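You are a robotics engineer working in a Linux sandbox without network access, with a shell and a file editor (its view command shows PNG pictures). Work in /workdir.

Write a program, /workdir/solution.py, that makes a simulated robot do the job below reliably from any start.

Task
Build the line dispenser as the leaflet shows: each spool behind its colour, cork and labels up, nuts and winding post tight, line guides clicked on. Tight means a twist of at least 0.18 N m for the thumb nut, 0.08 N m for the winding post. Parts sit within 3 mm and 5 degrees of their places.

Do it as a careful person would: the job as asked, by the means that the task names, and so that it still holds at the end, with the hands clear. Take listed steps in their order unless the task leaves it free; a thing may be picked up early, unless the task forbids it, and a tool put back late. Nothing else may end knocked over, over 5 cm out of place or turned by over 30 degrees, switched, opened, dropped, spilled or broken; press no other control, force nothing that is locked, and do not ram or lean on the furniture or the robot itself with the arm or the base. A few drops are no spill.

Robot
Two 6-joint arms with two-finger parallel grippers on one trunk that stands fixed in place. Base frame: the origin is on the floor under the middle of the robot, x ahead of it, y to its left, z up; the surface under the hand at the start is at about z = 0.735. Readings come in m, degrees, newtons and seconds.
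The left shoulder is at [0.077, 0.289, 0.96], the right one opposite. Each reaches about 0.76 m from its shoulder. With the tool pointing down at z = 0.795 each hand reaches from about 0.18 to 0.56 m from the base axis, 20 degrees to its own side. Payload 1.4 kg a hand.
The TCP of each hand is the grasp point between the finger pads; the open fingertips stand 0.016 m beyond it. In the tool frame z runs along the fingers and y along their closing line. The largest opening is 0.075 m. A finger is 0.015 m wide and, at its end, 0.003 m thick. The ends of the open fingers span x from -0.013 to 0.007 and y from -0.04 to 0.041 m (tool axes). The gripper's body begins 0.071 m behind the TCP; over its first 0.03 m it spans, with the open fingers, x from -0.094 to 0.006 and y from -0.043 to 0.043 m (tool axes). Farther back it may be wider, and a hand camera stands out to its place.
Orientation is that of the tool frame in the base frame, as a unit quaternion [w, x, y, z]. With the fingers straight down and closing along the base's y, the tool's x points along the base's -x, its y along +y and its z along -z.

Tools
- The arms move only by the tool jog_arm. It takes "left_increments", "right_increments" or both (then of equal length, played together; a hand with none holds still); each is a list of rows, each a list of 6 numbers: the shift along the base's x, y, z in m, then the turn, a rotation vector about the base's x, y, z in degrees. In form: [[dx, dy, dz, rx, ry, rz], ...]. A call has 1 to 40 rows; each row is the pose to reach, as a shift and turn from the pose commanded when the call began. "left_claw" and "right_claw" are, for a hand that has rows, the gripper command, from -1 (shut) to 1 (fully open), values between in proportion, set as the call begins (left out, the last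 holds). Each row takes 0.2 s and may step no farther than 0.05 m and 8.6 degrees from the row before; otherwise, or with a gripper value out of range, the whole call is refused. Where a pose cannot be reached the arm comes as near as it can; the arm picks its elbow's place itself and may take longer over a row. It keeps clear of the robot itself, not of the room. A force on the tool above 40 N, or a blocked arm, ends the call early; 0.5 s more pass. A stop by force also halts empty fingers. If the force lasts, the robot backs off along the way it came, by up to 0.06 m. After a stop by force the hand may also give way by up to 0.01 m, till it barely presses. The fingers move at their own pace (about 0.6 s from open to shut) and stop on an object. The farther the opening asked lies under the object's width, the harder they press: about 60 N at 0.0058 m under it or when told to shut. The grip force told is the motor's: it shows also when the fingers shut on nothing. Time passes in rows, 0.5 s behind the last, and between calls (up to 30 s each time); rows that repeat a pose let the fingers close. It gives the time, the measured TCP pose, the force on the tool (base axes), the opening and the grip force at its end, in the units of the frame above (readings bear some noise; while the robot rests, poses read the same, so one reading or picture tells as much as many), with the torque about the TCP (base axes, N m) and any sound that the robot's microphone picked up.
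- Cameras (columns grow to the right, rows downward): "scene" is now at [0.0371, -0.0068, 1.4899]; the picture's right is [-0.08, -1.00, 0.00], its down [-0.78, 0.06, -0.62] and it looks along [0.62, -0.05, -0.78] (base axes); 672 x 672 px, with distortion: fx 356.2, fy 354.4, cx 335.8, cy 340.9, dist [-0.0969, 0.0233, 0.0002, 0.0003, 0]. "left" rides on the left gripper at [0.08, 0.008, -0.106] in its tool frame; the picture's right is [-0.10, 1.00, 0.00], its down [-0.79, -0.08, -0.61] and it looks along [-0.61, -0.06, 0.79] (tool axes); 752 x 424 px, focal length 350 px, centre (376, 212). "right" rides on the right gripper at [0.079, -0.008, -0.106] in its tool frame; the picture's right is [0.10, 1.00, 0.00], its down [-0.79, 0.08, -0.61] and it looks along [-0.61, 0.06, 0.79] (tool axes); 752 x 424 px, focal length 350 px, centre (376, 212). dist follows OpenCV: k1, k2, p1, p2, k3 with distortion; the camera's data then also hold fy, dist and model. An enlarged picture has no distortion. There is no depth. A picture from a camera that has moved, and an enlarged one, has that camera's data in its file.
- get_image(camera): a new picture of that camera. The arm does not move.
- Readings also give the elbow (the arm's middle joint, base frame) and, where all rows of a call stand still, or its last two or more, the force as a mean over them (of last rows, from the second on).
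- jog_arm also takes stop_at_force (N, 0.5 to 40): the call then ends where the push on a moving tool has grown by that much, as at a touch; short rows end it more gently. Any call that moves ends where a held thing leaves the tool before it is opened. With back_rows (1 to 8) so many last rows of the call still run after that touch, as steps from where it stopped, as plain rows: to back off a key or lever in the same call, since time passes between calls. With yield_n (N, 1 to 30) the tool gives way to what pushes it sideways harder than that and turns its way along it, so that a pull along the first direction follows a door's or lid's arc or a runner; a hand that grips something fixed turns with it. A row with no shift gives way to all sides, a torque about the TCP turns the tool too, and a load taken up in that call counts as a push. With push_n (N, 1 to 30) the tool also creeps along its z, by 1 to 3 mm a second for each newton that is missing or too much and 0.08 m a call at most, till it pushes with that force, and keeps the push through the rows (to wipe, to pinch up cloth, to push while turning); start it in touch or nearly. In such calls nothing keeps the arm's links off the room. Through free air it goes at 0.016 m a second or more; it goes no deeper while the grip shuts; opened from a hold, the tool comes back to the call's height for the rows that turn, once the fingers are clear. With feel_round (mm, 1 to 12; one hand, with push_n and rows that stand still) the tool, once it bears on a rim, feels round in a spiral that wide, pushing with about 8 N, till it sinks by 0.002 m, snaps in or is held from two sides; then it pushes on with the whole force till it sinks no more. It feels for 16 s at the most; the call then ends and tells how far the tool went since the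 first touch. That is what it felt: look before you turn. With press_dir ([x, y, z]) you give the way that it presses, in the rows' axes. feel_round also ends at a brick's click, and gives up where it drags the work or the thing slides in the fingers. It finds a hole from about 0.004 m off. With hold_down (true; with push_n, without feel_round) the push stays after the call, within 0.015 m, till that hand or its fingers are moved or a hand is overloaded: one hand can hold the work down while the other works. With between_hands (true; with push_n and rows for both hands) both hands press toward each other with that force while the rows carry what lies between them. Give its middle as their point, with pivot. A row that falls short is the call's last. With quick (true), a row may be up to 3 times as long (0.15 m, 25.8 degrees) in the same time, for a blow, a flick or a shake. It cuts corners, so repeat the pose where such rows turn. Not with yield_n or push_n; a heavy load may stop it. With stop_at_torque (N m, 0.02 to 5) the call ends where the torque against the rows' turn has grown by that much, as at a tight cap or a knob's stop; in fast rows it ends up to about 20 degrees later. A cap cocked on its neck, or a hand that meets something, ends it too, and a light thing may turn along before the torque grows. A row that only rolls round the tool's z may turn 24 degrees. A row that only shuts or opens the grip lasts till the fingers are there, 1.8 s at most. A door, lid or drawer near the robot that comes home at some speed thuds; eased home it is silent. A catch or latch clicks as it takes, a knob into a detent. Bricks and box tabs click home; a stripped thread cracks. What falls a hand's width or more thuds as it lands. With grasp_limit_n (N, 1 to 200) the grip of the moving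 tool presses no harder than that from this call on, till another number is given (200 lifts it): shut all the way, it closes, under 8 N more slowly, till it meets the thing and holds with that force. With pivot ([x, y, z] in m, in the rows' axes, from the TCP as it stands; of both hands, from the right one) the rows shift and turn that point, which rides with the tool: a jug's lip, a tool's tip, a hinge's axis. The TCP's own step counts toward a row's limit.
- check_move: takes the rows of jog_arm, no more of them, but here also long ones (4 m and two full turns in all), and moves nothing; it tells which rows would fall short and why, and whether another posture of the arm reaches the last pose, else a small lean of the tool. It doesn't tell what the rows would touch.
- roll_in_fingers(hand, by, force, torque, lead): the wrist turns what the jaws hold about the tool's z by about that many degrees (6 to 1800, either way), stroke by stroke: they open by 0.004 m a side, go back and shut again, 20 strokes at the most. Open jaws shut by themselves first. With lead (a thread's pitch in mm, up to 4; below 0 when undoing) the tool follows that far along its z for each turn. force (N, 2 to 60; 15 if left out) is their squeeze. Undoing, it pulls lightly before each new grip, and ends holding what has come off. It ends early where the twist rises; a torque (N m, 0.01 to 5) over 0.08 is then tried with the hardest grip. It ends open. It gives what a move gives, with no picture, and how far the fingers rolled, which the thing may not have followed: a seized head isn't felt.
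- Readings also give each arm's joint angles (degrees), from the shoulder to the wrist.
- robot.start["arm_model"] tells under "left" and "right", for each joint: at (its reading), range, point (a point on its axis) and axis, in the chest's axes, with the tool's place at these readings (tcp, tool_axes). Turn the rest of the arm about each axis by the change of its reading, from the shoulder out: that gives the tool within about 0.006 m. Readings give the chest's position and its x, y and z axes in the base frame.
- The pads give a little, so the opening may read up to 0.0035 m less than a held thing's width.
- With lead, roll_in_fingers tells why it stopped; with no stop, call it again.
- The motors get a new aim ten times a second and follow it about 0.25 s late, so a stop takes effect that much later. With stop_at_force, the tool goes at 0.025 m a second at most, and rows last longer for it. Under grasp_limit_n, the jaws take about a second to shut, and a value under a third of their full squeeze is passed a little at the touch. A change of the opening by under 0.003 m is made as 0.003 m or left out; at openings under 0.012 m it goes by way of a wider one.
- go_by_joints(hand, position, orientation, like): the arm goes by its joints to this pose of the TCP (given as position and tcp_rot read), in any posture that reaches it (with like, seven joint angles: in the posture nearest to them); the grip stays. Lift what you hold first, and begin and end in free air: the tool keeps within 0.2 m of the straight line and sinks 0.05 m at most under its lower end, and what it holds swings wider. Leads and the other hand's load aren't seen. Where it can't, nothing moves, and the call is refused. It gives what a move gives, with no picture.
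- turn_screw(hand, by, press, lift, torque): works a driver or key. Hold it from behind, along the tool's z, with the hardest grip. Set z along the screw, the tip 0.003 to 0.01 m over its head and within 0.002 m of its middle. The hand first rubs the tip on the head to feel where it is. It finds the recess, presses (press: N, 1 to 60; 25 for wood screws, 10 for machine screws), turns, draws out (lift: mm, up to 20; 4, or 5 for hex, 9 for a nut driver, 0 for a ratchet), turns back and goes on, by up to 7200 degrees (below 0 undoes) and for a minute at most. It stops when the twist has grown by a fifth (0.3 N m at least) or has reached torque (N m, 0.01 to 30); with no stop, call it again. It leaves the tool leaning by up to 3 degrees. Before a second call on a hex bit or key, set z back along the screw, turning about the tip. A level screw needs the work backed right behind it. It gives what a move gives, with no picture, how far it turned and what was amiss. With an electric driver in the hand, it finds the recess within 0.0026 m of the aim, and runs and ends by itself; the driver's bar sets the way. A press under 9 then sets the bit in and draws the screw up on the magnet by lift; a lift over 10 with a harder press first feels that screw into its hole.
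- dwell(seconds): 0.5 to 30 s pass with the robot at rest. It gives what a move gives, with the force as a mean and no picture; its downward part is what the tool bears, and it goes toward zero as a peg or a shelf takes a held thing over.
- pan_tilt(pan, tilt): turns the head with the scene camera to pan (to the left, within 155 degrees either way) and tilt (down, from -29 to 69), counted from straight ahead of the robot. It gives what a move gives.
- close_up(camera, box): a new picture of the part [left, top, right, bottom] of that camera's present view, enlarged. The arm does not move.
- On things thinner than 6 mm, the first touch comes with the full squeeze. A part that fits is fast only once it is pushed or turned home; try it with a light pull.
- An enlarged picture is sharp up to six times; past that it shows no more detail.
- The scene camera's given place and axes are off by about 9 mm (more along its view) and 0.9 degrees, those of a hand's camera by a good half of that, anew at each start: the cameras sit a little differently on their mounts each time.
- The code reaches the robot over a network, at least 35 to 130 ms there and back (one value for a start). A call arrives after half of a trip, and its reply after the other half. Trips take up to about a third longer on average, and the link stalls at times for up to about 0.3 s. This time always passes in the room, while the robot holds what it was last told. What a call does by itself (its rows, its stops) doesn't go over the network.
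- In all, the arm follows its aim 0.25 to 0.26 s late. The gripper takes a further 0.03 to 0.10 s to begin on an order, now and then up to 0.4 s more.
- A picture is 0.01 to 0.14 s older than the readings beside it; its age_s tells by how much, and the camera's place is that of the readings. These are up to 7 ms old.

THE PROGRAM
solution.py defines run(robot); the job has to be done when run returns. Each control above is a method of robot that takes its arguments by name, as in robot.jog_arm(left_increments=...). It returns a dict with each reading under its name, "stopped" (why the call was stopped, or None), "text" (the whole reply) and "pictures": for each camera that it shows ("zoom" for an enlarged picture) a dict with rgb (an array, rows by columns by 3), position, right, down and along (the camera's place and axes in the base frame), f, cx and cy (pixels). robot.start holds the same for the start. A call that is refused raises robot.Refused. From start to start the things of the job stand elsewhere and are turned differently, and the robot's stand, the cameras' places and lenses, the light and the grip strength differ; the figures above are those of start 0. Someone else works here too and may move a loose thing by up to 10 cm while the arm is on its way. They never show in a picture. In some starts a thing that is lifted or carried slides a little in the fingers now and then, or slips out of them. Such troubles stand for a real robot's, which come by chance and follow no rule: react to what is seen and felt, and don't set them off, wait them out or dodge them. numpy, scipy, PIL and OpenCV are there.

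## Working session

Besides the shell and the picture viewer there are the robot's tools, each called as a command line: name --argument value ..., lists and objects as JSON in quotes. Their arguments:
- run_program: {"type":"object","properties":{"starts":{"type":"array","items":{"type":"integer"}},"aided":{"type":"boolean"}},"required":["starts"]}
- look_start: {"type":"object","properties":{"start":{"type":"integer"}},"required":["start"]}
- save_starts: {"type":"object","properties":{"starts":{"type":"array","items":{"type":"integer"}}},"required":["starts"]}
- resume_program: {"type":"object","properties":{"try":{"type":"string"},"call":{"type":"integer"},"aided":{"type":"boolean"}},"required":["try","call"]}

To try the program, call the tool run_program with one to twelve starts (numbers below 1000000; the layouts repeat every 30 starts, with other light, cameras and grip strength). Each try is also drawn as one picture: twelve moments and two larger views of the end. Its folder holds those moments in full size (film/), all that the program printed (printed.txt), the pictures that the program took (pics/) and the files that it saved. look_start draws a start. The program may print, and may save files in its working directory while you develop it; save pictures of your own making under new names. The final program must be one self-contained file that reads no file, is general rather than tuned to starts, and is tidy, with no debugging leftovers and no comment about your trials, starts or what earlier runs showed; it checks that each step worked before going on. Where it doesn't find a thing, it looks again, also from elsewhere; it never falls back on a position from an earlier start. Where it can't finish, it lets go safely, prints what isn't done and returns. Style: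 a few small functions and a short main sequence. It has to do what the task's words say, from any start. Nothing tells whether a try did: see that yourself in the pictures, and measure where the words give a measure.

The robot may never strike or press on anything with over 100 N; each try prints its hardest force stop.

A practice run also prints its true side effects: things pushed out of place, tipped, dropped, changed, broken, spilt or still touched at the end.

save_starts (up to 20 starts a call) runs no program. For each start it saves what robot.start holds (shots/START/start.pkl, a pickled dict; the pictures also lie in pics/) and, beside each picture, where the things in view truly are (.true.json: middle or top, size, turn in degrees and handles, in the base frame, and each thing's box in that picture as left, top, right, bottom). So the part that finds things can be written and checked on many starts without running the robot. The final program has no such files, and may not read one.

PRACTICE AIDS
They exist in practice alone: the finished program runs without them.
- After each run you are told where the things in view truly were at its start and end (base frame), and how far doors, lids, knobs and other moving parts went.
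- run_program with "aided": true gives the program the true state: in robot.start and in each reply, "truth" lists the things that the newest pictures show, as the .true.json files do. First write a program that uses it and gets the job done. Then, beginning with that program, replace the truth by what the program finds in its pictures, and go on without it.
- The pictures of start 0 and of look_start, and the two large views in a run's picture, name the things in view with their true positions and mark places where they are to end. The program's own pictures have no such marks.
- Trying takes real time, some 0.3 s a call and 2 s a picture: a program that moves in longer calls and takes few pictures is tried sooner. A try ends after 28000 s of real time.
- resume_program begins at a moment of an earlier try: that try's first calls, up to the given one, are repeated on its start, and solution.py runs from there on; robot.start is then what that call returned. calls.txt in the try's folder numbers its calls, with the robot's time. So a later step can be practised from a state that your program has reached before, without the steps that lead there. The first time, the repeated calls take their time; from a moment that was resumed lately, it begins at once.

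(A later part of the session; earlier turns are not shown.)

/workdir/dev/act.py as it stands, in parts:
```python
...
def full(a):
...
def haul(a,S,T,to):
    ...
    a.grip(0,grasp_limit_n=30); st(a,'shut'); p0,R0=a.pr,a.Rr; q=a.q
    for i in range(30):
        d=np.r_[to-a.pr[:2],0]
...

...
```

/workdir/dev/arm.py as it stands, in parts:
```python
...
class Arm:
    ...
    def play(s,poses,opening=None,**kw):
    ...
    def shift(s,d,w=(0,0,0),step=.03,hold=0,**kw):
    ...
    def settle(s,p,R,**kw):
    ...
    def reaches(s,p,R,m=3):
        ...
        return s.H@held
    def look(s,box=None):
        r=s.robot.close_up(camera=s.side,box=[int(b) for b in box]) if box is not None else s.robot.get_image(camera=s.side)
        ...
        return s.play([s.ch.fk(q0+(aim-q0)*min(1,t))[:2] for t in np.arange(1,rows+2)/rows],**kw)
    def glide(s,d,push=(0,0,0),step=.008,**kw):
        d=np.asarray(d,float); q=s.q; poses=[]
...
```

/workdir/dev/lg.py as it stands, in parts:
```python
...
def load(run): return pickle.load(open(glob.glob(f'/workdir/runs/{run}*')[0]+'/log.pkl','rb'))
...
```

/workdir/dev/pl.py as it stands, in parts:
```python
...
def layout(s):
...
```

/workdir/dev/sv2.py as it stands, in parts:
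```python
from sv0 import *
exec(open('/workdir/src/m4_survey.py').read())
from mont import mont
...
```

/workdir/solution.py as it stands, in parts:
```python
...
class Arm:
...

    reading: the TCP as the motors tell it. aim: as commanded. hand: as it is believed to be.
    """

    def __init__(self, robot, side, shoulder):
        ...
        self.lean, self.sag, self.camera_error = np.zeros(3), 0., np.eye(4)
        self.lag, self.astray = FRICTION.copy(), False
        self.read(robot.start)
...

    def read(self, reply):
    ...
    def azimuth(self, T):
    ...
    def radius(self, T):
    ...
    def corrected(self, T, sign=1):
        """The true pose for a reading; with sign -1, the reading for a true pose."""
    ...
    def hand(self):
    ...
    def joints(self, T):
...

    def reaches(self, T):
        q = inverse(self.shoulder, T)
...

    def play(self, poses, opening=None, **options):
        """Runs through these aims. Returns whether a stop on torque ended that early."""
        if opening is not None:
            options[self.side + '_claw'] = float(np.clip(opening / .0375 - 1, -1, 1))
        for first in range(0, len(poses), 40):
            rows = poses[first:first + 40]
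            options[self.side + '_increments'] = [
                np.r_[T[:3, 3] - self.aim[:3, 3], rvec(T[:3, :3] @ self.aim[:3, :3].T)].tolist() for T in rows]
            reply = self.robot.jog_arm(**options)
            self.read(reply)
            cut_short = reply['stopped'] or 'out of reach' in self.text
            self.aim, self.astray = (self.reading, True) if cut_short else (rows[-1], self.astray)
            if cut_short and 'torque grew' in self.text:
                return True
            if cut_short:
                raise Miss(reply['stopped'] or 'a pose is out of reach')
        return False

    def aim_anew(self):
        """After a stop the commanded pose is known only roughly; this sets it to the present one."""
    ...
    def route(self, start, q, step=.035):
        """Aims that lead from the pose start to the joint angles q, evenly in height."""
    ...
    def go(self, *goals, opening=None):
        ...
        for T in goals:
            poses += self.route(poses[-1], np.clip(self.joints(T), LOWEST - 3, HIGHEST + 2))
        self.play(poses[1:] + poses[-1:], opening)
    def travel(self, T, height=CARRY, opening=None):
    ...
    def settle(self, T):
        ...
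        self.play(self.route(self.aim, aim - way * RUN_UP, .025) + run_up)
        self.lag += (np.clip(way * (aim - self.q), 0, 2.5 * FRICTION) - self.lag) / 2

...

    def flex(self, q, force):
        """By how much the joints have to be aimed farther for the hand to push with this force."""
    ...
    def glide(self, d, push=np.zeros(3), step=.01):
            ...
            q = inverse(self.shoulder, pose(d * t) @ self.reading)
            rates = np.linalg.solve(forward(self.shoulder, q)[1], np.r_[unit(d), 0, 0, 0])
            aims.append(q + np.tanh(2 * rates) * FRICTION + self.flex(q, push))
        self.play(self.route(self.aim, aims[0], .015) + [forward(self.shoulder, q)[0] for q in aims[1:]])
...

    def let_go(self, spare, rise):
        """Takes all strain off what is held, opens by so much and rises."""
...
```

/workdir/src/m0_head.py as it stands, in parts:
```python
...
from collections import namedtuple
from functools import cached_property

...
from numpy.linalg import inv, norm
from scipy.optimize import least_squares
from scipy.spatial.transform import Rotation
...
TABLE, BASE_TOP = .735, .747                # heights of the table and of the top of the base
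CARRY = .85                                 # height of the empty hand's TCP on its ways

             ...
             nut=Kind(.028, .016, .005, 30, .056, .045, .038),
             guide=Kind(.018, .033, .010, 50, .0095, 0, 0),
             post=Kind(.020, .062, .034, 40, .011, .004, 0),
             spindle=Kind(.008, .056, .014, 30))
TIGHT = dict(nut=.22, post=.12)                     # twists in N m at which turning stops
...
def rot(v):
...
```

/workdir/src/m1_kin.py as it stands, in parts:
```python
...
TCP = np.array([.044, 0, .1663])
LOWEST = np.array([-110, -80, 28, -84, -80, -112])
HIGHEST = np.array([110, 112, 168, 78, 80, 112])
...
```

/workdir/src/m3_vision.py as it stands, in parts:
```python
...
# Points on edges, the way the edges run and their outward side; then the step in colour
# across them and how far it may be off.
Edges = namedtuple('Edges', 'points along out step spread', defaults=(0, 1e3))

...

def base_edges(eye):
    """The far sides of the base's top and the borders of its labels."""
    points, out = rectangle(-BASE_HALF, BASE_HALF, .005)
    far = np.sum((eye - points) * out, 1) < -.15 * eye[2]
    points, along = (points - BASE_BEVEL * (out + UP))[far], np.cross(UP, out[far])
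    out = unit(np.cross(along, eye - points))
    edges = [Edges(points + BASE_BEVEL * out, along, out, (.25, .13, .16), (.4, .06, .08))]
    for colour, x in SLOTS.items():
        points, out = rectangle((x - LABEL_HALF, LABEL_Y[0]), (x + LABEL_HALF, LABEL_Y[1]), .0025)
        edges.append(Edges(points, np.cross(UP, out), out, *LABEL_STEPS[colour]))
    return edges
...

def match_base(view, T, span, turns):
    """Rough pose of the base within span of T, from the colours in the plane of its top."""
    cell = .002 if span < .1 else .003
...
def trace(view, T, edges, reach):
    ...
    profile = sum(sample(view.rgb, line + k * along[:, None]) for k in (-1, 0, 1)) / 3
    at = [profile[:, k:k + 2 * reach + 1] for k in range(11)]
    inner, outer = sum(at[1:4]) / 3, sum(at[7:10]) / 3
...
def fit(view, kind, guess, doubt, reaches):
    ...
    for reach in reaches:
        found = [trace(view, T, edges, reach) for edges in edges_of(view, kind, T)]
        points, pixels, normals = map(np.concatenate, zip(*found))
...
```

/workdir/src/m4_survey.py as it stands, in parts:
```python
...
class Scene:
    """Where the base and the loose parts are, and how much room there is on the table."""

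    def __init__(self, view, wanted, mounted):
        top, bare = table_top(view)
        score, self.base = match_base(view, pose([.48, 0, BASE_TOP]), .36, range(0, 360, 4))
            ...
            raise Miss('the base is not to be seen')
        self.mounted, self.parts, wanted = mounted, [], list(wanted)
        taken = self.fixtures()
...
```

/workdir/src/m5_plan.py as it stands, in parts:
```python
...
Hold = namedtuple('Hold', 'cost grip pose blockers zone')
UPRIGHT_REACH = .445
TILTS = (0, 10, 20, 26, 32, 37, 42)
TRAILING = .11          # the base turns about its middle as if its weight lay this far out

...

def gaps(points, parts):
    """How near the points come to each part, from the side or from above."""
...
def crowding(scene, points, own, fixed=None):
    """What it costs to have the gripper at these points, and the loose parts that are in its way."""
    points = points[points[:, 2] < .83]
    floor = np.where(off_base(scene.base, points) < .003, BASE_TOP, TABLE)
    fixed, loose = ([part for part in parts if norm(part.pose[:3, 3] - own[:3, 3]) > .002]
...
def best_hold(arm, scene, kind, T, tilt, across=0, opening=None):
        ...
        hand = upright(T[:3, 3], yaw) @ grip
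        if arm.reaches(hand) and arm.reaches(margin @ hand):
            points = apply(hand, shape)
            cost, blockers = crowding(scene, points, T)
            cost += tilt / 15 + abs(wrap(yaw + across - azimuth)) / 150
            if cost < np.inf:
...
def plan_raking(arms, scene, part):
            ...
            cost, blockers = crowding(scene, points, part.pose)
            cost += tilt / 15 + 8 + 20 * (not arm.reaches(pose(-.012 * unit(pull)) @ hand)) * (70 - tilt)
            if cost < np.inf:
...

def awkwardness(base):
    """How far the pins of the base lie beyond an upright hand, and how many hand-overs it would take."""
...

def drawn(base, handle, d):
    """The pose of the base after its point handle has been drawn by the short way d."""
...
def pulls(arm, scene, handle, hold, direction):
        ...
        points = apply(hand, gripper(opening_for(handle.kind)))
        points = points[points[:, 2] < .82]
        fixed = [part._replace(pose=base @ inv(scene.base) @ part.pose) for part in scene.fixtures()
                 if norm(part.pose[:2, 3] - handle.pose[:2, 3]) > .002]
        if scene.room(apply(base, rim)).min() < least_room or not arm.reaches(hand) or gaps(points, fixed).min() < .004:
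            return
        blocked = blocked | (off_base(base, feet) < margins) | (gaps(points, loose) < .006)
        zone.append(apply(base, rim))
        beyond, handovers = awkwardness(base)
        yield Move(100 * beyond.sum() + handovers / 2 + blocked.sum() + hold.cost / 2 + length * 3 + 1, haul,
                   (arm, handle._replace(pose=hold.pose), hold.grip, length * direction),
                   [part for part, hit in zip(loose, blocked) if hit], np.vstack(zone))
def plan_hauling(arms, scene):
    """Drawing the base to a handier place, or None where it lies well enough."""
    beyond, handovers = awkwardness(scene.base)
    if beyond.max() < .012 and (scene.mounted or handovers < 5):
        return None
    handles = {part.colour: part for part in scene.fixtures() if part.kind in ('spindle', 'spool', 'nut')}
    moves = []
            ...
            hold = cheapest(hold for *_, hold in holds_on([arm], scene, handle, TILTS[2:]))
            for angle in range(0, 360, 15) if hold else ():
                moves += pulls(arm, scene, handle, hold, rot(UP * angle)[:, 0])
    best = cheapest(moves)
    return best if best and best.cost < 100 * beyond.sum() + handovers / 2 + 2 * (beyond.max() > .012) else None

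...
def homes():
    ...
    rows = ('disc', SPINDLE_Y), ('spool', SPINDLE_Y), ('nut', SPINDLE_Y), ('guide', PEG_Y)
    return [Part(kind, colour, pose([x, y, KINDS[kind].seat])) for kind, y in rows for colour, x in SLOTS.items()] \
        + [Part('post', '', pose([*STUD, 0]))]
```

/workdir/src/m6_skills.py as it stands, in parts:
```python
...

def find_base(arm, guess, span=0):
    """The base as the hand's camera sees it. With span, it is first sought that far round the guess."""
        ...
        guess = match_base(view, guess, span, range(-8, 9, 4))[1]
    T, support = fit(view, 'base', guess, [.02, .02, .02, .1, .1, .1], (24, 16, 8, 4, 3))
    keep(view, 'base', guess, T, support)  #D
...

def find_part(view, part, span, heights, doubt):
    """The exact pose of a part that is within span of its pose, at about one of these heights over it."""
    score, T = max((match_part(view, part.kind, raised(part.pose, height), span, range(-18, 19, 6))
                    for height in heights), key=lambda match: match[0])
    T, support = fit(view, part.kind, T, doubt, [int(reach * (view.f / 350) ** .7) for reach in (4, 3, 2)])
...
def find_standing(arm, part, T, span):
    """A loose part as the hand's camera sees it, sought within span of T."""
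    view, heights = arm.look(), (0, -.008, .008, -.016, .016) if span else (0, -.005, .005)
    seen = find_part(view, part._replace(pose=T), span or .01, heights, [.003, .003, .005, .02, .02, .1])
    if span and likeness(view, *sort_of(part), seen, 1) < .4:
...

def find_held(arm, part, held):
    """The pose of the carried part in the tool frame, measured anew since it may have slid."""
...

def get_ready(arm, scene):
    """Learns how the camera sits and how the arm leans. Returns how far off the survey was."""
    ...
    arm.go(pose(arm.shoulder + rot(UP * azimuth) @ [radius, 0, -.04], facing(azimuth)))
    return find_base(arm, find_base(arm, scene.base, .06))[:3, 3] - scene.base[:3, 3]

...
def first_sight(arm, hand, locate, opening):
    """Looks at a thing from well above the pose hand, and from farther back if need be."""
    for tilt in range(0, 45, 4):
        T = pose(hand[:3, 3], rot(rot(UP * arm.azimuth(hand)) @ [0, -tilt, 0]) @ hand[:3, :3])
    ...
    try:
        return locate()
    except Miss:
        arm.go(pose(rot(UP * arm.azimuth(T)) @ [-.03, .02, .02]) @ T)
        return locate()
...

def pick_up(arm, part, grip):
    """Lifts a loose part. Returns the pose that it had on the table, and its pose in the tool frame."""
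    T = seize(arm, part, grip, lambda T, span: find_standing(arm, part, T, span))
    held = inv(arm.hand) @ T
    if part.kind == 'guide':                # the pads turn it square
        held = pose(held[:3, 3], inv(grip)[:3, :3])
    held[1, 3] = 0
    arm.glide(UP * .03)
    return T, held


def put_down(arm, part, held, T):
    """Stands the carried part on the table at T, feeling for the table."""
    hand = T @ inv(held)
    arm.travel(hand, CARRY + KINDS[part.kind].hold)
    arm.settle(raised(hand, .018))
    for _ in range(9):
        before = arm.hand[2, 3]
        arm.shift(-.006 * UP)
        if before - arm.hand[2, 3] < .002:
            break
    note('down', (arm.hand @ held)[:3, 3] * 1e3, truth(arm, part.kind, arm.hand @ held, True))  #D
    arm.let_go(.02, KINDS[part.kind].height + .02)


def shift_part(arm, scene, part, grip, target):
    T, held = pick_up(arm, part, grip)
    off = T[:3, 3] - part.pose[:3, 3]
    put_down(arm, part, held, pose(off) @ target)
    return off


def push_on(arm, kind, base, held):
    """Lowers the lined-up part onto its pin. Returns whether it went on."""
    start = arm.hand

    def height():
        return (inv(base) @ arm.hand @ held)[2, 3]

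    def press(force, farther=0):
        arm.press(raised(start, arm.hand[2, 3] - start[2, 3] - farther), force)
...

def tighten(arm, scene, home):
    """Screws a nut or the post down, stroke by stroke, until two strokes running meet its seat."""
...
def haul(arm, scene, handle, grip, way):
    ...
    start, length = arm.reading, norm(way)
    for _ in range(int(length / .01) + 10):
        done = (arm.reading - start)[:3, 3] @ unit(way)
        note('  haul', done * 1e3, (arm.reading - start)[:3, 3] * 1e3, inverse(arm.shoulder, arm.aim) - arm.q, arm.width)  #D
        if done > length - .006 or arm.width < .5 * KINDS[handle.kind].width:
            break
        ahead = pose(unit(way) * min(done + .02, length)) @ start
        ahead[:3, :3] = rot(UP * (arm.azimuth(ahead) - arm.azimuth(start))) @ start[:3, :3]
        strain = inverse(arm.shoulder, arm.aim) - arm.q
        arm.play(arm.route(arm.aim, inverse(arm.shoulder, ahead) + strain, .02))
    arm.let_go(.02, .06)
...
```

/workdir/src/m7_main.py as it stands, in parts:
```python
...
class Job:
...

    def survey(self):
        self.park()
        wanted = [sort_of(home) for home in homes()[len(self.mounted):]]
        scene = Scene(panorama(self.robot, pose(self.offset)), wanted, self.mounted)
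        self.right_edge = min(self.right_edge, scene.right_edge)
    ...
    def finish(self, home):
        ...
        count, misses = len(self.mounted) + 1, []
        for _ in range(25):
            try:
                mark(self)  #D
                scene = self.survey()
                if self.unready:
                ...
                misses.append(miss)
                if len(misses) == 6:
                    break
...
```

```bash
cd /workdir/src; cp -r /workdir/src /workdir/src_030; python - <<'E'
import re
def sub(f,a,b,n=1):
    s=open(f).read(); assert s.count(a)>=1,(f,a); open(f,'w').write(s.replace(a,b) if n==0 else s.replace(a,b,n))
def cut(f,a,b,new=''):
    s=open(f).read(); i=s.index(a); j=s.index(b,i) if b else len(s); open(f,'w').write(s[:i]+new+s[j:])
# head
sub('m0_head.py',"CARRY = .85                                 # height of the empty hand's TCP on its ways",
"CRUISE = .85                                # height of the empty hand's TCP on its ways\nTRUNK = .175                                # x in front of which the hands have to stay")
sub('m0_head.py',"guide=Kind(.018, .033, .010, 50,","guide=Kind(.018, .033, .010, 60,")
sub('m0_head.py',"spindle=Kind(.008, .056, .014, 30))","spindle=Kind(.008, .056, .014, 60))")
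sub('m0_head.py',"from scipy.optimize","from scipy.ndimage import maximum_filter1d\nfrom scipy.optimize")
for f in('m2_arm.py','m6_skills.py','m7_main.py'): sub(f,'CARRY','CRUISE',0)
sub('m1_kin.py',"[-110, -80, 28, -84, -80, -112]","[-110, -80, 33, -84, -80, -112]")
# arm
f='m2_arm.py'
sub(f,"self.lag, self.astray = FRICTION.copy(), False","self.lag, self.astray, self.load = FRICTION.copy(), False, None")
sub(f,"reading: the TCP as the motors tell it. aim: as commanded. hand: as it is believed to be.\n","reading: the TCP as the motors tell it. aim: as commanded. hand: as it is believed to be.\n    load: the part that it carries, with the pose that this had on the table. held: its pose in the tool frame.\n")
sub(f,"self.lag, self.astray, self.load = FRICTION.copy(), False, None","self.lag, self.astray, self.load, self.held = FRICTION.copy(), False, None, None")
cut(f,"    def reaches(self, T):","    def look(",'''    def slack(self, T):
        """How far the joint that is nearest to the end of its range stays from it, with the hand at T."""
        q = self.joints(T)
        return min(np.min(q - LOWEST), np.min(HIGHEST - q))

    def nearest(self, T):
        """The pose T, with the fingers tilted outward as far as it takes to reach it."""
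        for tilt in range(0, 45, 3):
            tilted = pose(T[:3, 3], rot(rot(UP * self.azimuth(T)) @ [0, -tilt, 0]) @ T[:3, :3])
            if self.slack(tilted) > 0:
                return tilted
        return T

''')
cut(f,"    def play(self","    def aim_anew",'''    def play(self, poses, opening=None, **options):
        """Runs through these aims. Returns whether that ended early at a twist or by feel, as was asked."""
        if opening is not None:
            options[self.side + '_claw'] = float(np.clip(opening / .0375 - 1, -1, 1))
        for first in range(0, len(poses), 40):
            rows = poses[first:first + 40]
            options[self.side + '_increments'] = [
                np.r_[T[:3, 3] - self.aim[:3, 3], rvec(T[:3, :3] @ self.aim[:3, :3].T)].tolist() for T in rows]
            self.read(self.robot.jog_arm(**options))
            self.aim = rows[-1]
            if self.reply['stopped'] or 'out of reach' in self.text:
                self.aim, self.astray = self.reading, True
                if 'torque grew' in self.text or 'feel_round' in options:
                    return True
                raise Miss(self.reply['stopped'] or 'a pose is out of reach')
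        return False

''')
sub(f,"np.clip(self.joints(T), LOWEST - 3, HIGHEST + 2))","np.clip(self.joints(self.nearest(T)), LOWEST - 3, HIGHEST + 2))")
cut(f,"    def flex(self","    def glide(")
sub(f,"""            rates = np.linalg.solve(forward(self.shoulder, q)[1], np.r_[unit(d), 0, 0, 0])
            aims.append(q + np.tanh(2 * rates) * FRICTION + self.flex(q, push))""","""            J = forward(self.shoulder, q)[1]
            rates = np.linalg.solve(J, np.r_[unit(d), 0, 0, 0])
            aims.append(q + np.tanh(2 * rates) * FRICTION + push @ J[:3] / STIFFNESS)""")
cut(f,"    def let_go(",None,'''    def feel_in(self, force):
        """Presses down, feeling round for the hole. Returns whether something snapped home."""
        self.play([self.aim], push_n=force, feel_round=4, press_dir=[0, 0, -1])
        return 'snap' in str(self.reply.get('heard'))

    def let_go(self, spare, rise):
        """Takes all strain off what is held, opens by so much and rises."""
        self.load = None
        self.play(self.route(self.aim, self.q, .015))
        self.play([self.aim], self.width + spare)
        start = self.hand
        straight = next((h for h in (.035, .02) if self.slack(raised(start, h)) > -2), .01)
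        self.glide(UP * min(rise, straight), step=.015)
        if rise > straight + .005:
            self.go(raised(start, rise))
        if self.astray:
            self.aim_anew()
''')
sub(f,"np.clip(way * (aim - self.q), 0, 2.5 * FRICTION)","np.clip(way * (aim - self.q), -FRICTION, 3 * FRICTION)")
# vision
f='m3_vision.py'
sub(f,"# across them and how far it may be off.\nEdges = namedtuple('Edges', 'points along out step spread', defaults=(0, 1e3))",
"# across them, how far it may be off, and whether they lie in shade, so that only the hue tells.\nEdges = namedtuple('Edges', 'points along out step spread shaded', defaults=(0, 1e3, False))")
cut(f,"def base_edges(eye):","    for colour, x in SLOTS",'''def base_edges(eye):
    """The far sides of the base's top, the lower border of its near sides, and the borders of its labels."""
    points, out = rectangle(-BASE_HALF, BASE_HALF, .005)
    slant, along = np.sum((eye - points) * out, 1) / eye[2], np.cross(UP, out)
    far, near = slant < -.15, (slant > .05) & (np.arange(len(points)) % 2 == 0)
    bevel = (points - BASE_BEVEL * (out + UP))[far]
    across = unit(np.cross(along[far], eye - bevel))
    edges = [Edges(bevel + BASE_BEVEL * across, along[far], across, (.25, .13, .16), (.4, .06, .08)),
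             Edges(points[near] - .007 * UP, along[near], out[near], (0, .13, .16), (.4, .06, .08), True)]
''')
sub(f,"    at = [profile[:, k:k","    if edges.shaded:\n        profile = 150 * (profile + 10) / (profile + 10).mean(-1, keepdims=True)\n    at = [profile[:, k:k")
sub(f,"for edges in edges_of(view, kind, T)]","for edges in edges_of(view, kind, T) if len(edges.points)]")
# survey
f='m4_survey.py'
sub(f,"def __init__(self, view, wanted, mounted):","def __init__(self, view, wanted, mounted, whim=0):")
sub(f,'''    """Where the base and the loose parts are, and how much room there is on the table."""''','''    """Where the base and the loose parts are, and how much room there is on the table.

    whim: by how much chance may sway the choice of a hold, so that a failed move isn't merely repeated.
    """''')
sub(f,"self.mounted, self.parts, wanted = mounted, [], list(wanted)","self.mounted, self.whim, self.parts, wanted = mounted, whim, [], list(wanted)")
# plan
f='m5_plan.py'
sub(f,"UPRIGHT_REACH = .445\n","UPRIGHT_REACH = .21, .445         # how near to its shoulder and how far a hand can work upright\n")
sub(f,"TRAILING = .11 ","TRAILING = .08 ")
sub(f,'''    points = points[points[:, 2] < .83]
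    floor''','''    if points[:, 0].min() < TRUNK:
        return np.inf, []
    points = points[points[:, 2] < .83]
    floor''')
sub(f,"        if arm.reaches(hand) and arm.reaches(margin @ hand):\n","        slack = min(arm.slack(hand), arm.slack(margin @ hand))\n        if slack > 0:\n")
sub(f,"cost += tilt / 15 + abs(wrap(yaw + across - azimuth)) / 150","cost += tilt / 15 + abs(wrap(yaw + across - azimuth)) / 150 + max(0, 1 - slack / 8) \\\n                + scene.whim * np.random.random()")
sub(f,"(not arm.reaches(pose(-.012 * unit(pull)) @ hand))","(arm.slack(pose(-.012 * unit(pull)) @ hand) < -5)")
cut(f,"def awkwardness(base):","def drawn(",'''def awkwardness(base, margin=0):
    """How far the pins of the base lie from where a hand can work upright, and how many hand-overs it takes."""
    pins = apply(base, [(x, y, 0) for y in (PEG_Y, SPINDLE_Y) for x in SLOTS.values()] + [(*STUD, 0)])
    reach = norm((pins[:, None] - SHOULDERS)[..., :2], axis=-1)
    swing = np.where(np.arange(len(pins)) < 3, .07, .11)
    beyond = np.max([UPRIGHT_REACH[0] - reach.min(1), reach.min(1) - UPRIGHT_REACH[1], TRUNK + swing - pins[:, 0]], 0)
    far = np.r_[reach[3:6, 0] - .5, reach[3:6, 0] - .5, reach[3:6, 1] - .5, reach[[0, 1, 2, 6], 1] - .46]
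    return np.maximum(0, beyond + margin), np.clip(far / .04, 0, 1).sum()


''')
sub(f,"if scene.room(apply(base, rim)).min() < least_room or not arm.reaches(hand) or gaps(points, fixed).min() < .004:\n            return",
"if scene.room(apply(base, rim)).min() < least_room or arm.slack(hand) < 0 or nearest < TRUNK \\\n                or gaps(points, fixed).min() < .004:\n            return")
sub(f,"        points = points[points[:, 2] < .82]\n","        nearest, points = points[:, 0].min(), points[points[:, 2] < .82]\n")
sub(f,"""        beyond, handovers = awkwardness(base)
        yield""","""        beyond, handovers = awkwardness(base, .012)
        yield""")
sub(f,"hold.grip, length * direction),","hold.grip, np.clip(length, .03, .11) * direction),")
cut(f,"    beyond, handovers = awkwardness(scene.base)\n","    handles =",'''    beyond, handovers = awkwardness(scene.base, .012)
    needed = beyond.max() > .02
    if not needed and (scene.mounted or handovers < 5):
        return None
''')
sub(f,"""            for angle in range(0, 360, 15) if hold else ():
                moves += pulls(arm, scene, handle, hold, rot(UP * angle)[:, 0])""","""            for angle in range(80, 281, 10) if hold else ():        # pushed away, the base would dig in
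                moves += pulls(arm, scene, handle, hold, rot(UP * (arm.azimuth(handle.pose) + angle))[:, 0])""")
sub(f,"handovers / 2 + 2 * (beyond.max() > .012) else None","handovers / 2 + 2 * needed else None")
# skills
f='m6_skills.py'
sub(f,"def find_base(arm, guess, span=0):","def find_base(arm, guess, span=0, slant=.004):")
sub(f,"[.02, .02, .02, .1, .1, .1]","[.02, .02, .02, slant, slant, .1]")
sub(f,"find_base(arm, find_base(arm, scene.base, .06))[:3, 3]","find_base(arm, find_base(arm, scene.base, .06, .1), 0, .1)[:3, 3]")
sub(f,"""    view, heights = arm.look(), (0, -.008, .008, -.016, .016) if span else (0, -.005, .005)
""","""    view = arm.look(None if span else apply(inv(arm.hand) @ T, UP * KINDS[part.kind].height / 2))
    heights = (0, -.008, .008, -.016, .016) if span else (0, -.005, .005)
""")
cut(f,"def find_held(","def get_ready",'''def find_held(arm):
    """Measures the pose of the carried part in the tool frame anew, since it may have slid."""
    part = arm.load
    view, expected = arm.look(apply(arm.held, UP * KINDS[part.kind].height / 2)), arm.hand @ arm.held
    if part.kind == 'guide':                # as dark as the fingers, it shows clearly only at its ends
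        search = 0, np.arange(-.008, .0081, .001), [.0002, .0002, .003, .002, .002, .002]
    else:
        search = .008, (0, -.006, .006), [.004, .004, .005, .06, .06, .02]
    seen = find_part(view, part._replace(pose=expected), *search, turns=(0,))
    note('held', (inv(arm.hand) @ seen)[:3, 3] * 1e3, 'w', arm.width, truth(arm, part.kind, seen))  #D
    arm.held = inv(arm.hand) @ seen


''')
sub(f,"def find_part(view, part, span, heights, doubt):","def find_part(view, part, span, heights, doubt, turns=range(-18, 19, 6)):")
sub(f,"span, range(-18, 19, 6))\n","span, turns)\n")
cut(f,"    for tilt in range(0, 45, 4):","    try:\n        return locate()",'''    T = hand
    for _ in range(2):
        T = pose(hand[:3, 3], arm.nearest(T)[:3, :3])
        T = T @ pose(UP * min(-.09, (CRUISE - T[2, 3]) / T[2, 2]))
    arm.travel(T, opening=opening)
''')
sub(f,"arm.go(pose(rot(UP * arm.azimuth(T)) @ [-.03, .02, .02]) @ T)","arm.go(pose(rot(UP * arm.azimuth(T)) @ [-.03, .02, .02]) @ arm.hand)")
cut(f,"def pick_up(","def tighten(",'''def pick_up(arm, part, grip):
    """Lifts a loose part. Returns how far it stood from where it was expected."""
    T = seize(arm, part, grip, lambda T, span: find_standing(arm, part, T, span))
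    arm.load, arm.held = part._replace(pose=T), inv(arm.hand) @ T
    if part.kind == 'guide':                # the pads turn it square
        arm.held = pose(arm.held[:3, 3], inv(grip)[:3, :3])
    arm.held[1, 3] = 0
    arm.glide(UP * .03)
    return T[:3, 3] - part.pose[:3, 3]


def carry(arm, scene, T):
    """Brings the carried part to T, no higher than it takes to pass over what stands on the way."""
    shape = np.vstack([gripper(arm.width), apply(arm.held, hull(arm.load.kind))])
    things = [part for part in scene.fixtures() + scene.parts if norm((part.pose - arm.load.pose)[:2, 3]) > .03]
    way = [arm.corrected(P) for P in [arm.reading] + arm.route(arm.reading, arm.joints(T @ inv(arm.held)), .03)]
    lifts = maximum_filter1d([headroom(apply(P, shape), things) for P in way], 3)
    lifts[[0, -1]] = np.maximum(lifts[[0, -1]], 0)
    arm.go(*(raised(P, lift) for P, lift in zip(way, lifts)))


def put_down(arm, scene, T):
    """Stands the carried part on the table at T, feeling for the table."""
    kind = arm.load.kind
    carry(arm, scene, raised(T, .025))
    arm.settle(raised(T @ inv(arm.held), .018))
    for _ in range(9):
        before = arm.hand[2, 3]
        arm.shift(-.006 * UP)
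        if before - arm.hand[2, 3] < .002:
            break
    note('down', (arm.hand @ arm.held)[:3, 3] * 1e3, truth(arm, kind, arm.hand @ arm.held, True))  #D
    arm.let_go(.02, KINDS[kind].height + .02)


def shift_part(arm, scene, part, grip, target):
    off = pick_up(arm, part, grip)
    put_down(arm, scene, pose(off) @ target)
    return off


def push_on(arm, base):
    """Lowers the lined-up part onto its pin. Returns whether it went on."""
    def height():
        return (inv(base) @ arm.hand @ arm.held)[2, 3]

    kind, clicks = KINDS[arm.load.kind], arm.load.kind == 'guide'
    arm.shift(UP * (kind.pin - .001 - height()), .003)
    start, t0 = arm.hand, arm.reply['time']  #D
    snapped = arm.feel_in(18 if clicks else 5)
    note('  felt h', height() * 1e3, (arm.hand - start)[:3, 3] * 1e3, round(arm.reply['time'] - t0), snapped, str(arm.reply['stopped'])[28:90])  #D
    if arm.width < .4 * kind.width:
        raise Miss(f'the {arm.load.kind} has slipped out')
    return snapped if clicks else height() < (kind.pin + kind.rest) / 2


def mount(arm, scene, part, grip, home):
    """Takes a loose part, puts it on its pin and sees that it sits there."""
    kind = KINDS[part.kind]
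    off = pick_up(arm, part, grip)
    over_pin = raised(home.pose, kind.pin - kind.seat + .006)
    carry(arm, scene, raised(scene.base @ over_pin, .015))
    base = find_base(arm, scene.base, .035)
    for _ in range(3):
        find_held(arm)
        base = hover(arm, lambda T: T @ over_pin @ inv(arm.held), base, lambda T, span: find_base(arm, T), .0012)
        note('lined', truth(arm, part.kind, arm.hand @ arm.held, False, inv(base) @ arm.hand @ arm.held))  #D
        if push_on(arm, base):
            break
        arm.glide(UP * max(.01, (base @ over_pin - arm.hand @ arm.held)[2, 3] + .006))
        arm.aim_anew()
    else:
        raise Miss(f'the {part.kind} does not go onto its pin')
    arm.let_go(.009, CRUISE - arm.hand[2, 3])
    if abs(height_on_pin(arm, home, base, kind.rest) - kind.rest) > .004:
        raise Miss(f'the {part.kind} does not sit in its place')
    scene.mounted.append(home)
    return off


def height_on_pin(arm, home, base, expected):
    """How high over the base a part is seen on its pin. If it doesn't show, the hand looks from elsewhere."""
    T, start = raised(home.pose, expected - home.pose[2, 3]), arm.hand
    for aside in ((0, 0, 0), (-.03, 0, .02), (0, .03, .02), (0, -.03, .02)):
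        arm.go(pose(rot(UP * arm.azimuth(start)) @ aside) @ start, opening=.075)
        try:
            base = find_base(arm, base, .015)
            view = arm.look(apply(inv(arm.hand) @ base @ T, UP * KINDS[home.kind].height / 2))
            seen = find_part(view, home._replace(pose=base @ T), .001, np.arange(-.008, .012, .001),
                             [.0005, .0005, .004, .02, .02, .05], turns=(0,))
        except Miss:
            continue
        note('sits', (inv(base) @ seen - home.pose)[:3, 3] * 1e3, truth(arm, home.kind, base @ T, False, inv(base) @ seen))  #D
        return (inv(base) @ seen)[2, 3]
    raise Miss(f'the {home.kind} is not on its pin')


''')
sub(f,"""    for _ in range(int(length / .01) + 10):
        done = (arm.reading - start)[:3, 3] @ unit(way)
""","""    for _ in range(int(length / .01) + 12):
        done, strain = (arm.reading - start)[:3, 3] @ unit(way), inverse(arm.shoulder, arm.aim) - arm.q
""")
sub(f,"if done > length - .006 or arm.width < .5 * KINDS[handle.kind].width:","if done > length + .006 or abs(strain).max() > 25:")
sub(f,"min(done + .02, length))","(done + .02))")
sub(f,"        strain = inverse(arm.shoulder, arm.aim) - arm.q\n        arm.play(arm.route","        arm.play(arm.route")
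sub('m5_plan.py',"def gaps(points, parts):",'''def hull(kind):
    """Points round the foot and the top of a part."""
    width, height = KINDS[kind][:2]
    return np.vstack([rot(UP * a) @ [width / 2, 0, z] for a in range(0, 360, 45) for z in (0, height)])


def headroom(points, parts):
    """By how much the points have to be raised to pass well over the table and over the parts near them."""
    floor = np.full(len(points), TABLE + .03)
    for part in parts:
        width, height = KINDS[part.kind][:2]
        near = norm(points[:, :2] - part.pose[:2, 3], axis=1) < width / 2 + .02
        floor[near] = np.maximum(floor[near], part.pose[2, 3] + height + .02)
    return np.max(floor - points[:, 2])


def gaps(points, parts):''')
# main
f='m7_main.py'
sub(f,"def survey(self):","def survey(self, whim=0):")
sub(f,"wanted, self.mounted)","wanted, self.mounted, whim)")
sub(f,"scene = self.survey()","scene = self.survey(len(misses) / 2)")
sub(f,"""            arm.let_go(.02, max(.02, CRUISE - arm.hand[2, 3]))
            raise
""","""            back_out(arm, scene)
            raise
""")
s=open('m6_skills.py').read()+'''

def back_out(arm, scene):
    """After a miss: takes back what is still carried, and gets the open hand clear."""
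    with suppress(Miss):
        if arm.load and arm.width > .4 * KINDS[arm.load.kind].width:
            arm.glide(UP * .01)
            arm.aim_anew()
            put_down(arm, scene, arm.load.pose)
    arm.let_go(.02, max(.01, CRUISE - arm.hand[2, 3]))
'''
open('m6_skills.py','w').write(s)
sub('m0_head.py',"from functools","from contextlib import suppress\nfrom functools")
sub(f,"len(misses) == 6","len(misses) == 8")
sub(f,"range(25)","range(30)")
E
grep -n "reaches(\|UPRIGHT_REACH" *.py | grep -v "^x"; python mk.py dev; cat ../dev/pl.py
```

```text
m5_plan.py:8:UPRIGHT_REACH = .21, .445         # how near to its shoulder and how far a hand can work upright
m5_plan.py:174:    beyond = np.max([UPRIGHT_REACH[0] - reach.min(1), reach.min(1) - UPRIGHT_REACH[1], TRUNK + swing - pins[:, 0]], 0)
1404 lines
# offline planner simulation on the true layouts
import sys,time,json,glob,pickle
exec(''.join(open(f'/workdir/src/{m}.py').read() for m in('m0_head','m1_kin','m2_arm','m3_vision','m4_survey','m5_plan')))
np.set_printoptions(precision=2,suppress=True,linewidth=170)
mount,shift_part,rake,haul='mount','shift','rake','haul'
NAME={'brake disc':'disc','suture spool':'spool','thumb nut':'nut','line guide':'guide','winding post':'post'}
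def layout(s):
    T={}
    for f in glob.glob(f'/workdir/shots/{s}/pics/*.true.json'):
        for t in json.load(open(f))['things']: T[(t['name'],tuple(t['centre']))]=t
    for r in glob.glob('/workdir/runs/025_*'):
        if int(r.split('start')[1])%30==s:
            T={(t['name'],tuple(t['centre'])):t for n,kw,x,*_ in pickle.load(open(r+'/log.pkl','rb')) for t in x.get('truth') or []}
            T={(k[0],i):t for i,(k,t) in enumerate(T.items())}
    T=list(T.values()); S=Scene.__new__(Scene); S.mounted=[]; S.parts=[]; cols=list(SLOTS); free=np.zeros(FIELD.shape[:2],bool); tray=None
    for t in T:
        if t['name']=='dispenser base': S.base=upright([*t['centre'][:2],BASE_TOP],t['yaw'])
        elif t['name']=='fittings tray': tray=upright([*t['centre'][:2],0],t['yaw']); size=t['size']
        elif not any(norm(p.pose[:2,3]-t['centre'][:2])<.01 for p in S.parts): k=NAME[t['name']]; S.parts.append(Part(k,cols.pop() if k=='spool' else '',upright([*t['centre'][:2],TABLE],t['yaw'])))
    if tray is None:
        P=np.array([p.pose[:3,3] for p in S.parts if p.kind in('nut','guide','post')]); N=[p for p in S.parts if p.kind=='nut']
        tray=upright(P.mean(0),heading(N[0].pose[:3,3]-N[1].pose[:3,3])); size=(.25,.19)
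    free=(FIELD[...,0]>.19)&(FIELD[...,0]<.82)&(FIELD[...,1]>tray[1,3]-.25)&(FIELD[...,1]<tray[1,3]+.95)&(np.max(abs(apply(inv(tray),FIELD)[...,:2])-np.array(size[:2])/2,-1)>0)
    S.clearing=cv2.distanceTransform(np.uint8(free),cv2.DIST_L2,5)*CELL
    return S
class Rb: start=pickle.load(open('/workdir/shots/0/start.pkl','rb'))
arms=[Arm(Rb,s,h) for s,h in zip(('left','right'),SHOULDERS)]
def sim(s,rng=None):
    S=layout(s); out=[]; tm=0
    for home in homes():
        if not any(p[:2]==sort_of(home) for p in S.parts): S.mounted.append(home); out.append('?'); continue
        for k in range(10):
            t0=time.time()
            try: m=plan(arms,S,home)
            except Miss as e: out.append(f'MISS {home.kind} {e}'); break
            tm=max(tm,time.time()-t0); a=m.details[0]; p=m.details[1]; rest=[q for q in S.parts if norm(q.pose[:2,3]-p.pose[:2,3])>.002]
            tilt=lambda g:round(np.degrees(np.arccos(-g[2,2])))
            if m.skill=='mount': S.parts=rest; S.mounted.append(home); out.append(f'{a.side[0]}{p.kind[0].upper()}{tilt(m.details[2])}'); break
            if m.skill=='shift': S.parts=rest+[p._replace(pose=m.details[3])]; out.append(f'{a.side[0]}>{p.kind[0]}{tilt(m.details[2])}')
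            if m.skill=='rake': S.parts=rest+[p._replace(pose=pose(m.details[4])@p.pose)]; out.append(f'rake{p.kind[0]}{m.details[2]}')
            if m.skill=='haul':
                d=m.details[3]; at=apply(inv(S.base),p.pose[:3,3]); n=int(round(norm(d)/.02))
                for i in range(n): S.base=drawn(S.base,at,d/n)
                out.append(f'[{a.side[0]}haul{tilt(m.details[2])} {norm(d)*100:.0f}cm→{S.base[0,3]*100:.0f},{S.base[1,3]*100:.0f},{heading(S.base[:3,0]):.0f}]')
        else: out.append('LOOP')
    b,h=awkwardness(S.base); print(s,' '.join(out),f'| {b.max()*1e3:.0f} n={len(out)} t={tm:.1f}',flush=True)
if __name__=='__main__':
    for s in map(int,sys.argv[1:]): sim(s)
```

```bash
cd /workdir/dev; sed -i 's/S.mounted=\[\]; S.parts=\[\]; cols/S.mounted=[]; S.whim=0; S.parts=[]; cols/; s/^def sim(s,rng=None):/import os\nfor a in arms: a.lean=np.array([0,float(os.environ.get("LEAN",0)),0])\ndef sim(s,rng=None):/; s/for k in range(10):/for k in range(14):/' pl.py; (LEAN=-3 python pl.py $(seq 0 14) > /tmp/p1.txt &  LEAN=-3 python pl.py $(seq 15 29) > /tmp/p2.txt; wait); cat /tmp/p1.txt /tmp/p2.txt | sed -E 's/ [lr][DSNGP](0|5)\b//g' | cut -c1-330
```

```text
0 l>s0 l>d0 l>s37 [lhaul26 11cm→56,13,-54] [lhaul20 11cm→50,22,-43] [lhaul20 11cm→40,26,-42] ? l>s26 r>n20 lN15 r>n20 lN15 r>n26 lN15 r>g0 r>g10 r>g10 r>p0 | 0 n=27 t=13.1
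1 l>d0 [lhaul20 6cm→40,15,-125] ? lS15 r>n0 r>n0 rN15 r>g0 r>g0 r>g0 | 0 n=20 t=2.1
2 l>d0 [lhaul20 11cm→43,20,144] [lhaul20 11cm→38,19,106] lD15 raked48 l>d37 l>s37 lS15 rN15 r>n26 r>n42 r>g0 r>g10 r>g26 r>p0 | 0 n=25 t=1.9
3 [lhaul20 11cm→39,-3,-88] [lhaul20 6cm→34,-0,-76] l>d37 l>d37 l>s26 lS10 rN10 | 0 n=18 t=2.8
4 [rhaul20 8cm→37,-15,158] [lhaul20 11cm→36,-9,121] l>d26 rD15 r>d32 r>d37 l>s0 rS15 l>s20 lS15 | 0 n=20 t=7.5
5 r>d10 [lhaul20 11cm→41,5,-29] [lhaul20 11cm→34,2,-63] l>d42 raked52 l>d37 rakes56 l>s42 l>s20 rN15 r>n26 r>n32 r>g10 r>p20 | 0 n=26 t=2.7
6 [lhaul20 11cm→33,4,-50] lD15 l>d37 raked48 l>d37 l>s20 rN10 rakeg48 rakeg48 rakeg48 rakeg48 r>g0 rakeg48 rakeg48 rakeg48 rakeg48 rakeg48 rakeg48 rakeg48 MISS guide there is no way to get at it | 0 n=30 t=5.5
7 l>s0 [lhaul26 11cm→42,12,17] [rhaul20 11cm→39,7,53] [lhaul20 11cm→35,-1,78] l>d20 l>s37 raked52 l>s10 l>d37 rN15 r>n26 r>g20 r>p26 | 0 n=25 t=6.3
8 [lhaul20 11cm→38,19,141] l>d32 l>d32 rakes48 l>s42 r>n20 r>n20 r>n20 lN15 r>g0 r>g0 r>g0 r>p0 | 0 n=25 t=2.0
9 [lhaul20 11cm→39,2,-81] r>d37 raked48 l>d37 lD15 l>s20 lS15 r>n0 lN15 rN10 r>g0 | 4 n=20 t=2.4
10 r>d0 [lhaul20 11cm→40,2,-86] r>d0 lD15 l>d20 raked48 l>d37 lD15 rakes52 l>s42 lS15 r>n20 lN15 r>n26 rN10 r>n26 r>g0 | 8 n=25 t=18.4
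11 r>d0 l>d0 [lhaul42 11cm→48,3,-105] [lhaul20 11cm→37,3,-100] l>s20 raked52 l>d42 l>s37 r>n10 lN15 rN15 rN15 rakeg48 rakeg48 rakeg48 rakeg48 rakeg48 rakeg48 rakeg48 rakeg48 rakeg48 rakeg48 rakeg48 rakeg48 r>g37 | 0 n=35 t=21.5
12 [rhaul20 11cm→39,8,-126] l>d20 l>d32 l>s37 raked48 l>d37 r>n0 lN15 r>n20 lN15 r>n26 r>g0 r>g0 r>g20 | 0 n=25 t=2.1
13 l>s0 [rhaul20 11cm→39,-12,148] r>d26 l>d32 rD15 r>d37 l>s0 rS15 rakes48 l>s42 rS15 lS15 r>n20 r>n20 r>n26 | 0 n=24 t=3.1
14 [rhaul20 11cm→40,9,45] [rhaul20 8cm→37,4,66] lD15 l>d32 lS15 rakes48 l>s42 rN15 r>n26 r>n37 rN15 r>g20 r>p10 | 0 n=22 t=3.1
15 l>d0 [lhaul20 11cm→37,8,-87] l>d37 l>d37 rakes48 l>s42 lS10 r>n10 lN15 rN15 rN15 r>g0 | 2 n=21 t=3.9
16 l>d0 l>s20 [lhaul26 11cm→57,14,-47] [lhaul20 11cm→51,23,-39] [lhaul20 11cm→40,27,-37] l>s0 l>d42 l>s32 r>n20 lN15 r>n20 lN15 r>n20 lN15 r>g0 r>g0 r>g0 r>p0 | 0 n=28 t=9.6
17 l>d0 l>s0 [lhaul20 11cm→43,6,-83] [lhaul20 10cm→33,4,-74] lD15 l>d32 l>s32 rN15 | 0 n=19 t=2.5
18 r>d0 [rhaul20 11cm→41,-13,-165] [rhaul20 11cm→37,-9,-129] [lhaul20 11cm→35,-4,-91] raked56 r>d37 l>s20 l>s42 l>s37 rN10 rN15 r>n20 | 0 n=23 t=25.4
19 l>d0 [rhaul20 11cm→50,3,168] [rhaul20 11cm→42,9,147] l>d0 [rhaul20 11cm→39,5,110] [lhaul20 6cm→35,1,109] l>d32 l>s32 rakep48 rakep48 rakep48 rakep48 rakep48 MISS post there is no way to get at it | 0 n=26 t=7.9
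20 l>d0 l>s0 l>s20 [lhaul42 11cm→61,15,-51] l>s0 [lhaul20 11cm→54,23,-35] [lhaul26 11cm→44,24,-48] l>d0 l>d10 [lhaul20 11cm→41,14,-53] [lhaul20 11cm→37,4,-59] [lhaul20 4cm→35,0,-59] l>s42 raked60 l>d37 rN10 r>n20 r>n26 r>g20 | 0 n=31 t=1.6
21 [lhaul20 11cm→42,-1,74] [lhaul20 8cm→35,-4,80] lD10 l>d26 raked48 r>d37 lS15 l>s20 l>s42 rN15 rN15 rN15 r>p20 | 0 n=21 t=7.7
22 [rhaul20 10cm→36,7,57] l>d26 l>s26 rakes60 l>s42 rN10 r>n20 lN15 r>g0 r>p0 | 0 n=21 t=2.2
23 l>s0 [lhaul20 11cm→47,15,-36] [lhaul20 11cm→40,13,-69] [lhaul20 8cm→34,8,-66] l>d26 l>d42 rakes48 l>s42 l>s26 r>n0 lN15 rN15 rakeg48 rakeg48 rakeg48 rakeg48 rakeg48 rakeg48 rakeg48 rakeg48 MISS guide there is no way to get at it | 0 n=31 t=6.1
24 [lhaul20 11cm→40,-2,-59] [rhaul20 6cm→35,1,-63] lD15 l>d32 rakes48 l>s37 lS10 rN10 rN15 r>n20 | 0 n=19 t=2.9
25 l>d0 [lhaul20 11cm→41,9,-34] [lhaul20 11cm→37,5,-72] [rhaul20 4cm→34,2,-71] ? rakes48 l>s37 lS10 r>n20 rN15 r>n20 r>n26 | 0 n=22 t=2.9
26 [lhaul26 11cm→39,4,-46] [rhaul20 8cm→36,1,-73] l>d42 raked48 l>d37 rakes48 l>s42 l>s20 lS10 rN15 r>n20 r>n26 | 0 n=23 t=2.7
27 l>d0 [lhaul26 11cm→43,5,29] [lhaul20 10cm→36,5,62] l>d26 ? l>s32 rN15 r>n20 r>n26 lN15 r>g10 r>p0 | 0 n=22 t=2.4
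28 l>s0 l>d0 [lhaul32 11cm→46,11,-92] [lhaul20 11cm→36,11,-80] l>s26 r>n0 r>n0 lN15 rN10 r>g0 r>g0 | 0 n=22 t=3.2
29 l>s0 l>d0 l>d10 [lhaul42 11cm→57,0,-63] [lhaul20 11cm→52,9,-44] l>s0 r>d0 r>d0 [lhaul32 11cm→42,11,-59] [lhaul20 11cm→33,16,-75] r>d0 lD15 rD15 l>s26 r>n0 lN15 r>n0 lN15 rN15 r>g0 r>g0 | 0 n=29 t=3.6
```

```bash
cd /workdir/dev; cat > pl2.py <<'E'
exec(open('/workdir/dev/pl.py').read().split("if __name__")[0])
for x,y,yaw,kind in((.33,.04,-50,'guide'),(.37,.03,-100,'guide'),(.34,.08,-66,'guide'),(.35,.01,109,'post')):
    S=layout(6); S.parts=[]; S.base=upright([x,y,BASE_TOP],yaw); H=homes()
    for i,h in enumerate(H):
        if h.kind!=kind: continue
        S.mounted=H[:i]; T=S.base@h.pose; print((x,y,yaw),h.colour,T[:2,3].round(3))
        for arm in arms:
            o=[]
            for across in (0,90,180,270):
                hand=T@grip_on(kind,0,across); op=(GUIDE_BODY[1] if kind=='guide' and across%180==0 else KINDS[kind].width)+.008
                P=apply(hand,gripper(op)); o.append(f'{across}: sl{arm.slack(pose(rot(UP*arm.azimuth(T))@[.01,0,.03])@hand):.0f} x{P[:,0].min():.3f} gap{gaps(P[P[:,2]<.83],S.fixtures()).min()*1e3:.0f}')
            print('   ',arm.side[0],round(arm.radius(T),3),*o,sep=' | ')
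E
LEAN=-3 python pl2.py
```

```text
(0.33, 0.04, -50) blue [0.25 0.1 ]
    | l | 0.281 | 0: sl35 x0.155 gap3 | 90: sl33 x0.145 gap-2 | 180: sl-64 x0.160 gap3 | 270: sl27 x0.154 gap19
    | r | 0.439 | 0: sl3 x0.155 gap3 | 90: sl9 x0.145 gap-2 | 180: sl14 x0.160 gap3 | 270: sl-42 x0.154 gap19
(0.33, 0.04, -50) yellow [0.3  0.03]
    | l | 0.361 | 0: sl25 x0.207 gap3 | 90: sl30 x0.196 gap-2 | 180: sl-65 x0.212 gap3 | 270: sl26 x0.206 gap19
    | r | 0.413 | 0: sl14 x0.207 gap3 | 90: sl15 x0.196 gap-2 | 180: sl21 x0.212 gap3 | 270: sl-53 x0.206 gap19
(0.33, 0.04, -50) brown [ 0.35 -0.03]
    | l | 0.441 | 0: sl7 x0.258 gap3 | 90: sl17 x0.247 gap-2 | 180: sl-66 x0.263 gap3 | 270: sl18 x0.257 gap19
    | r | 0.402 | 0: sl25 x0.258 gap3 | 90: sl17 x0.247 gap-2 | 180: sl24 x0.263 gap3 | 270: sl-65 x0.257 gap19
(0.37, 0.03, -100) blue [0.36 0.12]
    | l | 0.349 | 0: sl30 x0.304 gap3 | 90: sl27 x0.243 gap-2 | 180: sl8 x0.313 gap3 | 270: sl-45 x0.264 gap19
    | r | 0.521 | 0: sl-40 x0.304 gap3 | 90: sl-9 x0.243 gap-2 | 180: sl-9 x0.313 gap3 | 270: sl-9 x0.264 gap19
(0.37, 0.03, -100) yellow [0.35 0.05]
    | l | 0.384 | 0: sl24 x0.290 gap3 | 90: sl22 x0.229 gap-2 | 180: sl-4 x0.299 gap3 | 270: sl-33 x0.250 gap19
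    | r | 0.45 | 0: sl-35 x0.290 gap3 | 90: sl10 x0.229 gap-2 | 180: sl5 x0.299 gap3 | 270: sl-3 x0.250 gap19
(0.37, 0.03, -100) brown [ 0.33 -0.03]
    | l | 0.431 | 0: sl14 x0.276 gap3 | 90: sl13 x0.215 gap-2 | 180: sl-14 x0.285 gap3 | 270: sl-24 x0.236 gap19
    | r | 0.383 | 0: sl-28 x0.276 gap3 | 90: sl24 x0.215 gap-2 | 180: sl22 x0.285 gap3 | 270: sl-8 x0.236 gap19
(0.34, 0.08, -66) blue [0.28 0.15]
    | l | 0.264 | 0: sl38 x0.206 gap3 | 90: sl39 x0.163 gap-2 | 180: sl-30 x0.204 gap3 | 270: sl-3 x0.179 gap19
    | r | 0.505 | 0: sl-14 x0.206 gap3 | 90: sl-9 x0.163 gap-2 | 180: sl-9 x0.204 gap3 | 270: sl-25 x0.179 gap19
(0.34, 0.08, -66) yellow [0.31 0.08]
    | l | 0.335 | 0: sl29 x0.239 gap3 | 90: sl32 x0.195 gap-2 | 180: sl-40 x0.236 gap3 | 270: sl3 x0.212 gap19
    | r | 0.458 | 0: sl-6 x0.239 gap3 | 90: sl3 x0.195 gap-2 | 180: sl7 x0.236 gap3 | 270: sl-33 x0.212 gap19
(0.34, 0.08, -66) brown [0.35 0.01]
    | l | 0.408 | 0: sl16 x0.271 gap3 | 90: sl21 x0.228 gap-2 | 180: sl-45 x0.269 gap3 | 270: sl7 x0.244 gap19
    | r | 0.42 | 0: sl4 x0.271 gap3 | 90: sl14 x0.228 gap-2 | 180: sl19 x0.269 gap3 | 270: sl-42 x0.244 gap19
(0.35, 0.01, 109)  [0.34 0.14]
    | l | 0.329 | 0: sl-22 x0.274 gap31 | 90: sl-13 x0.244 gap18 | 180: sl26 x0.279 gap20 | 270: sl27 x0.226 gap21
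    | r | 0.52 | 0: sl-9 x0.274 gap31 | 90: sl-27 x0.244 gap18 | 180: sl-12 x0.279 gap20 | 270: sl-9 x0.226 gap21
```

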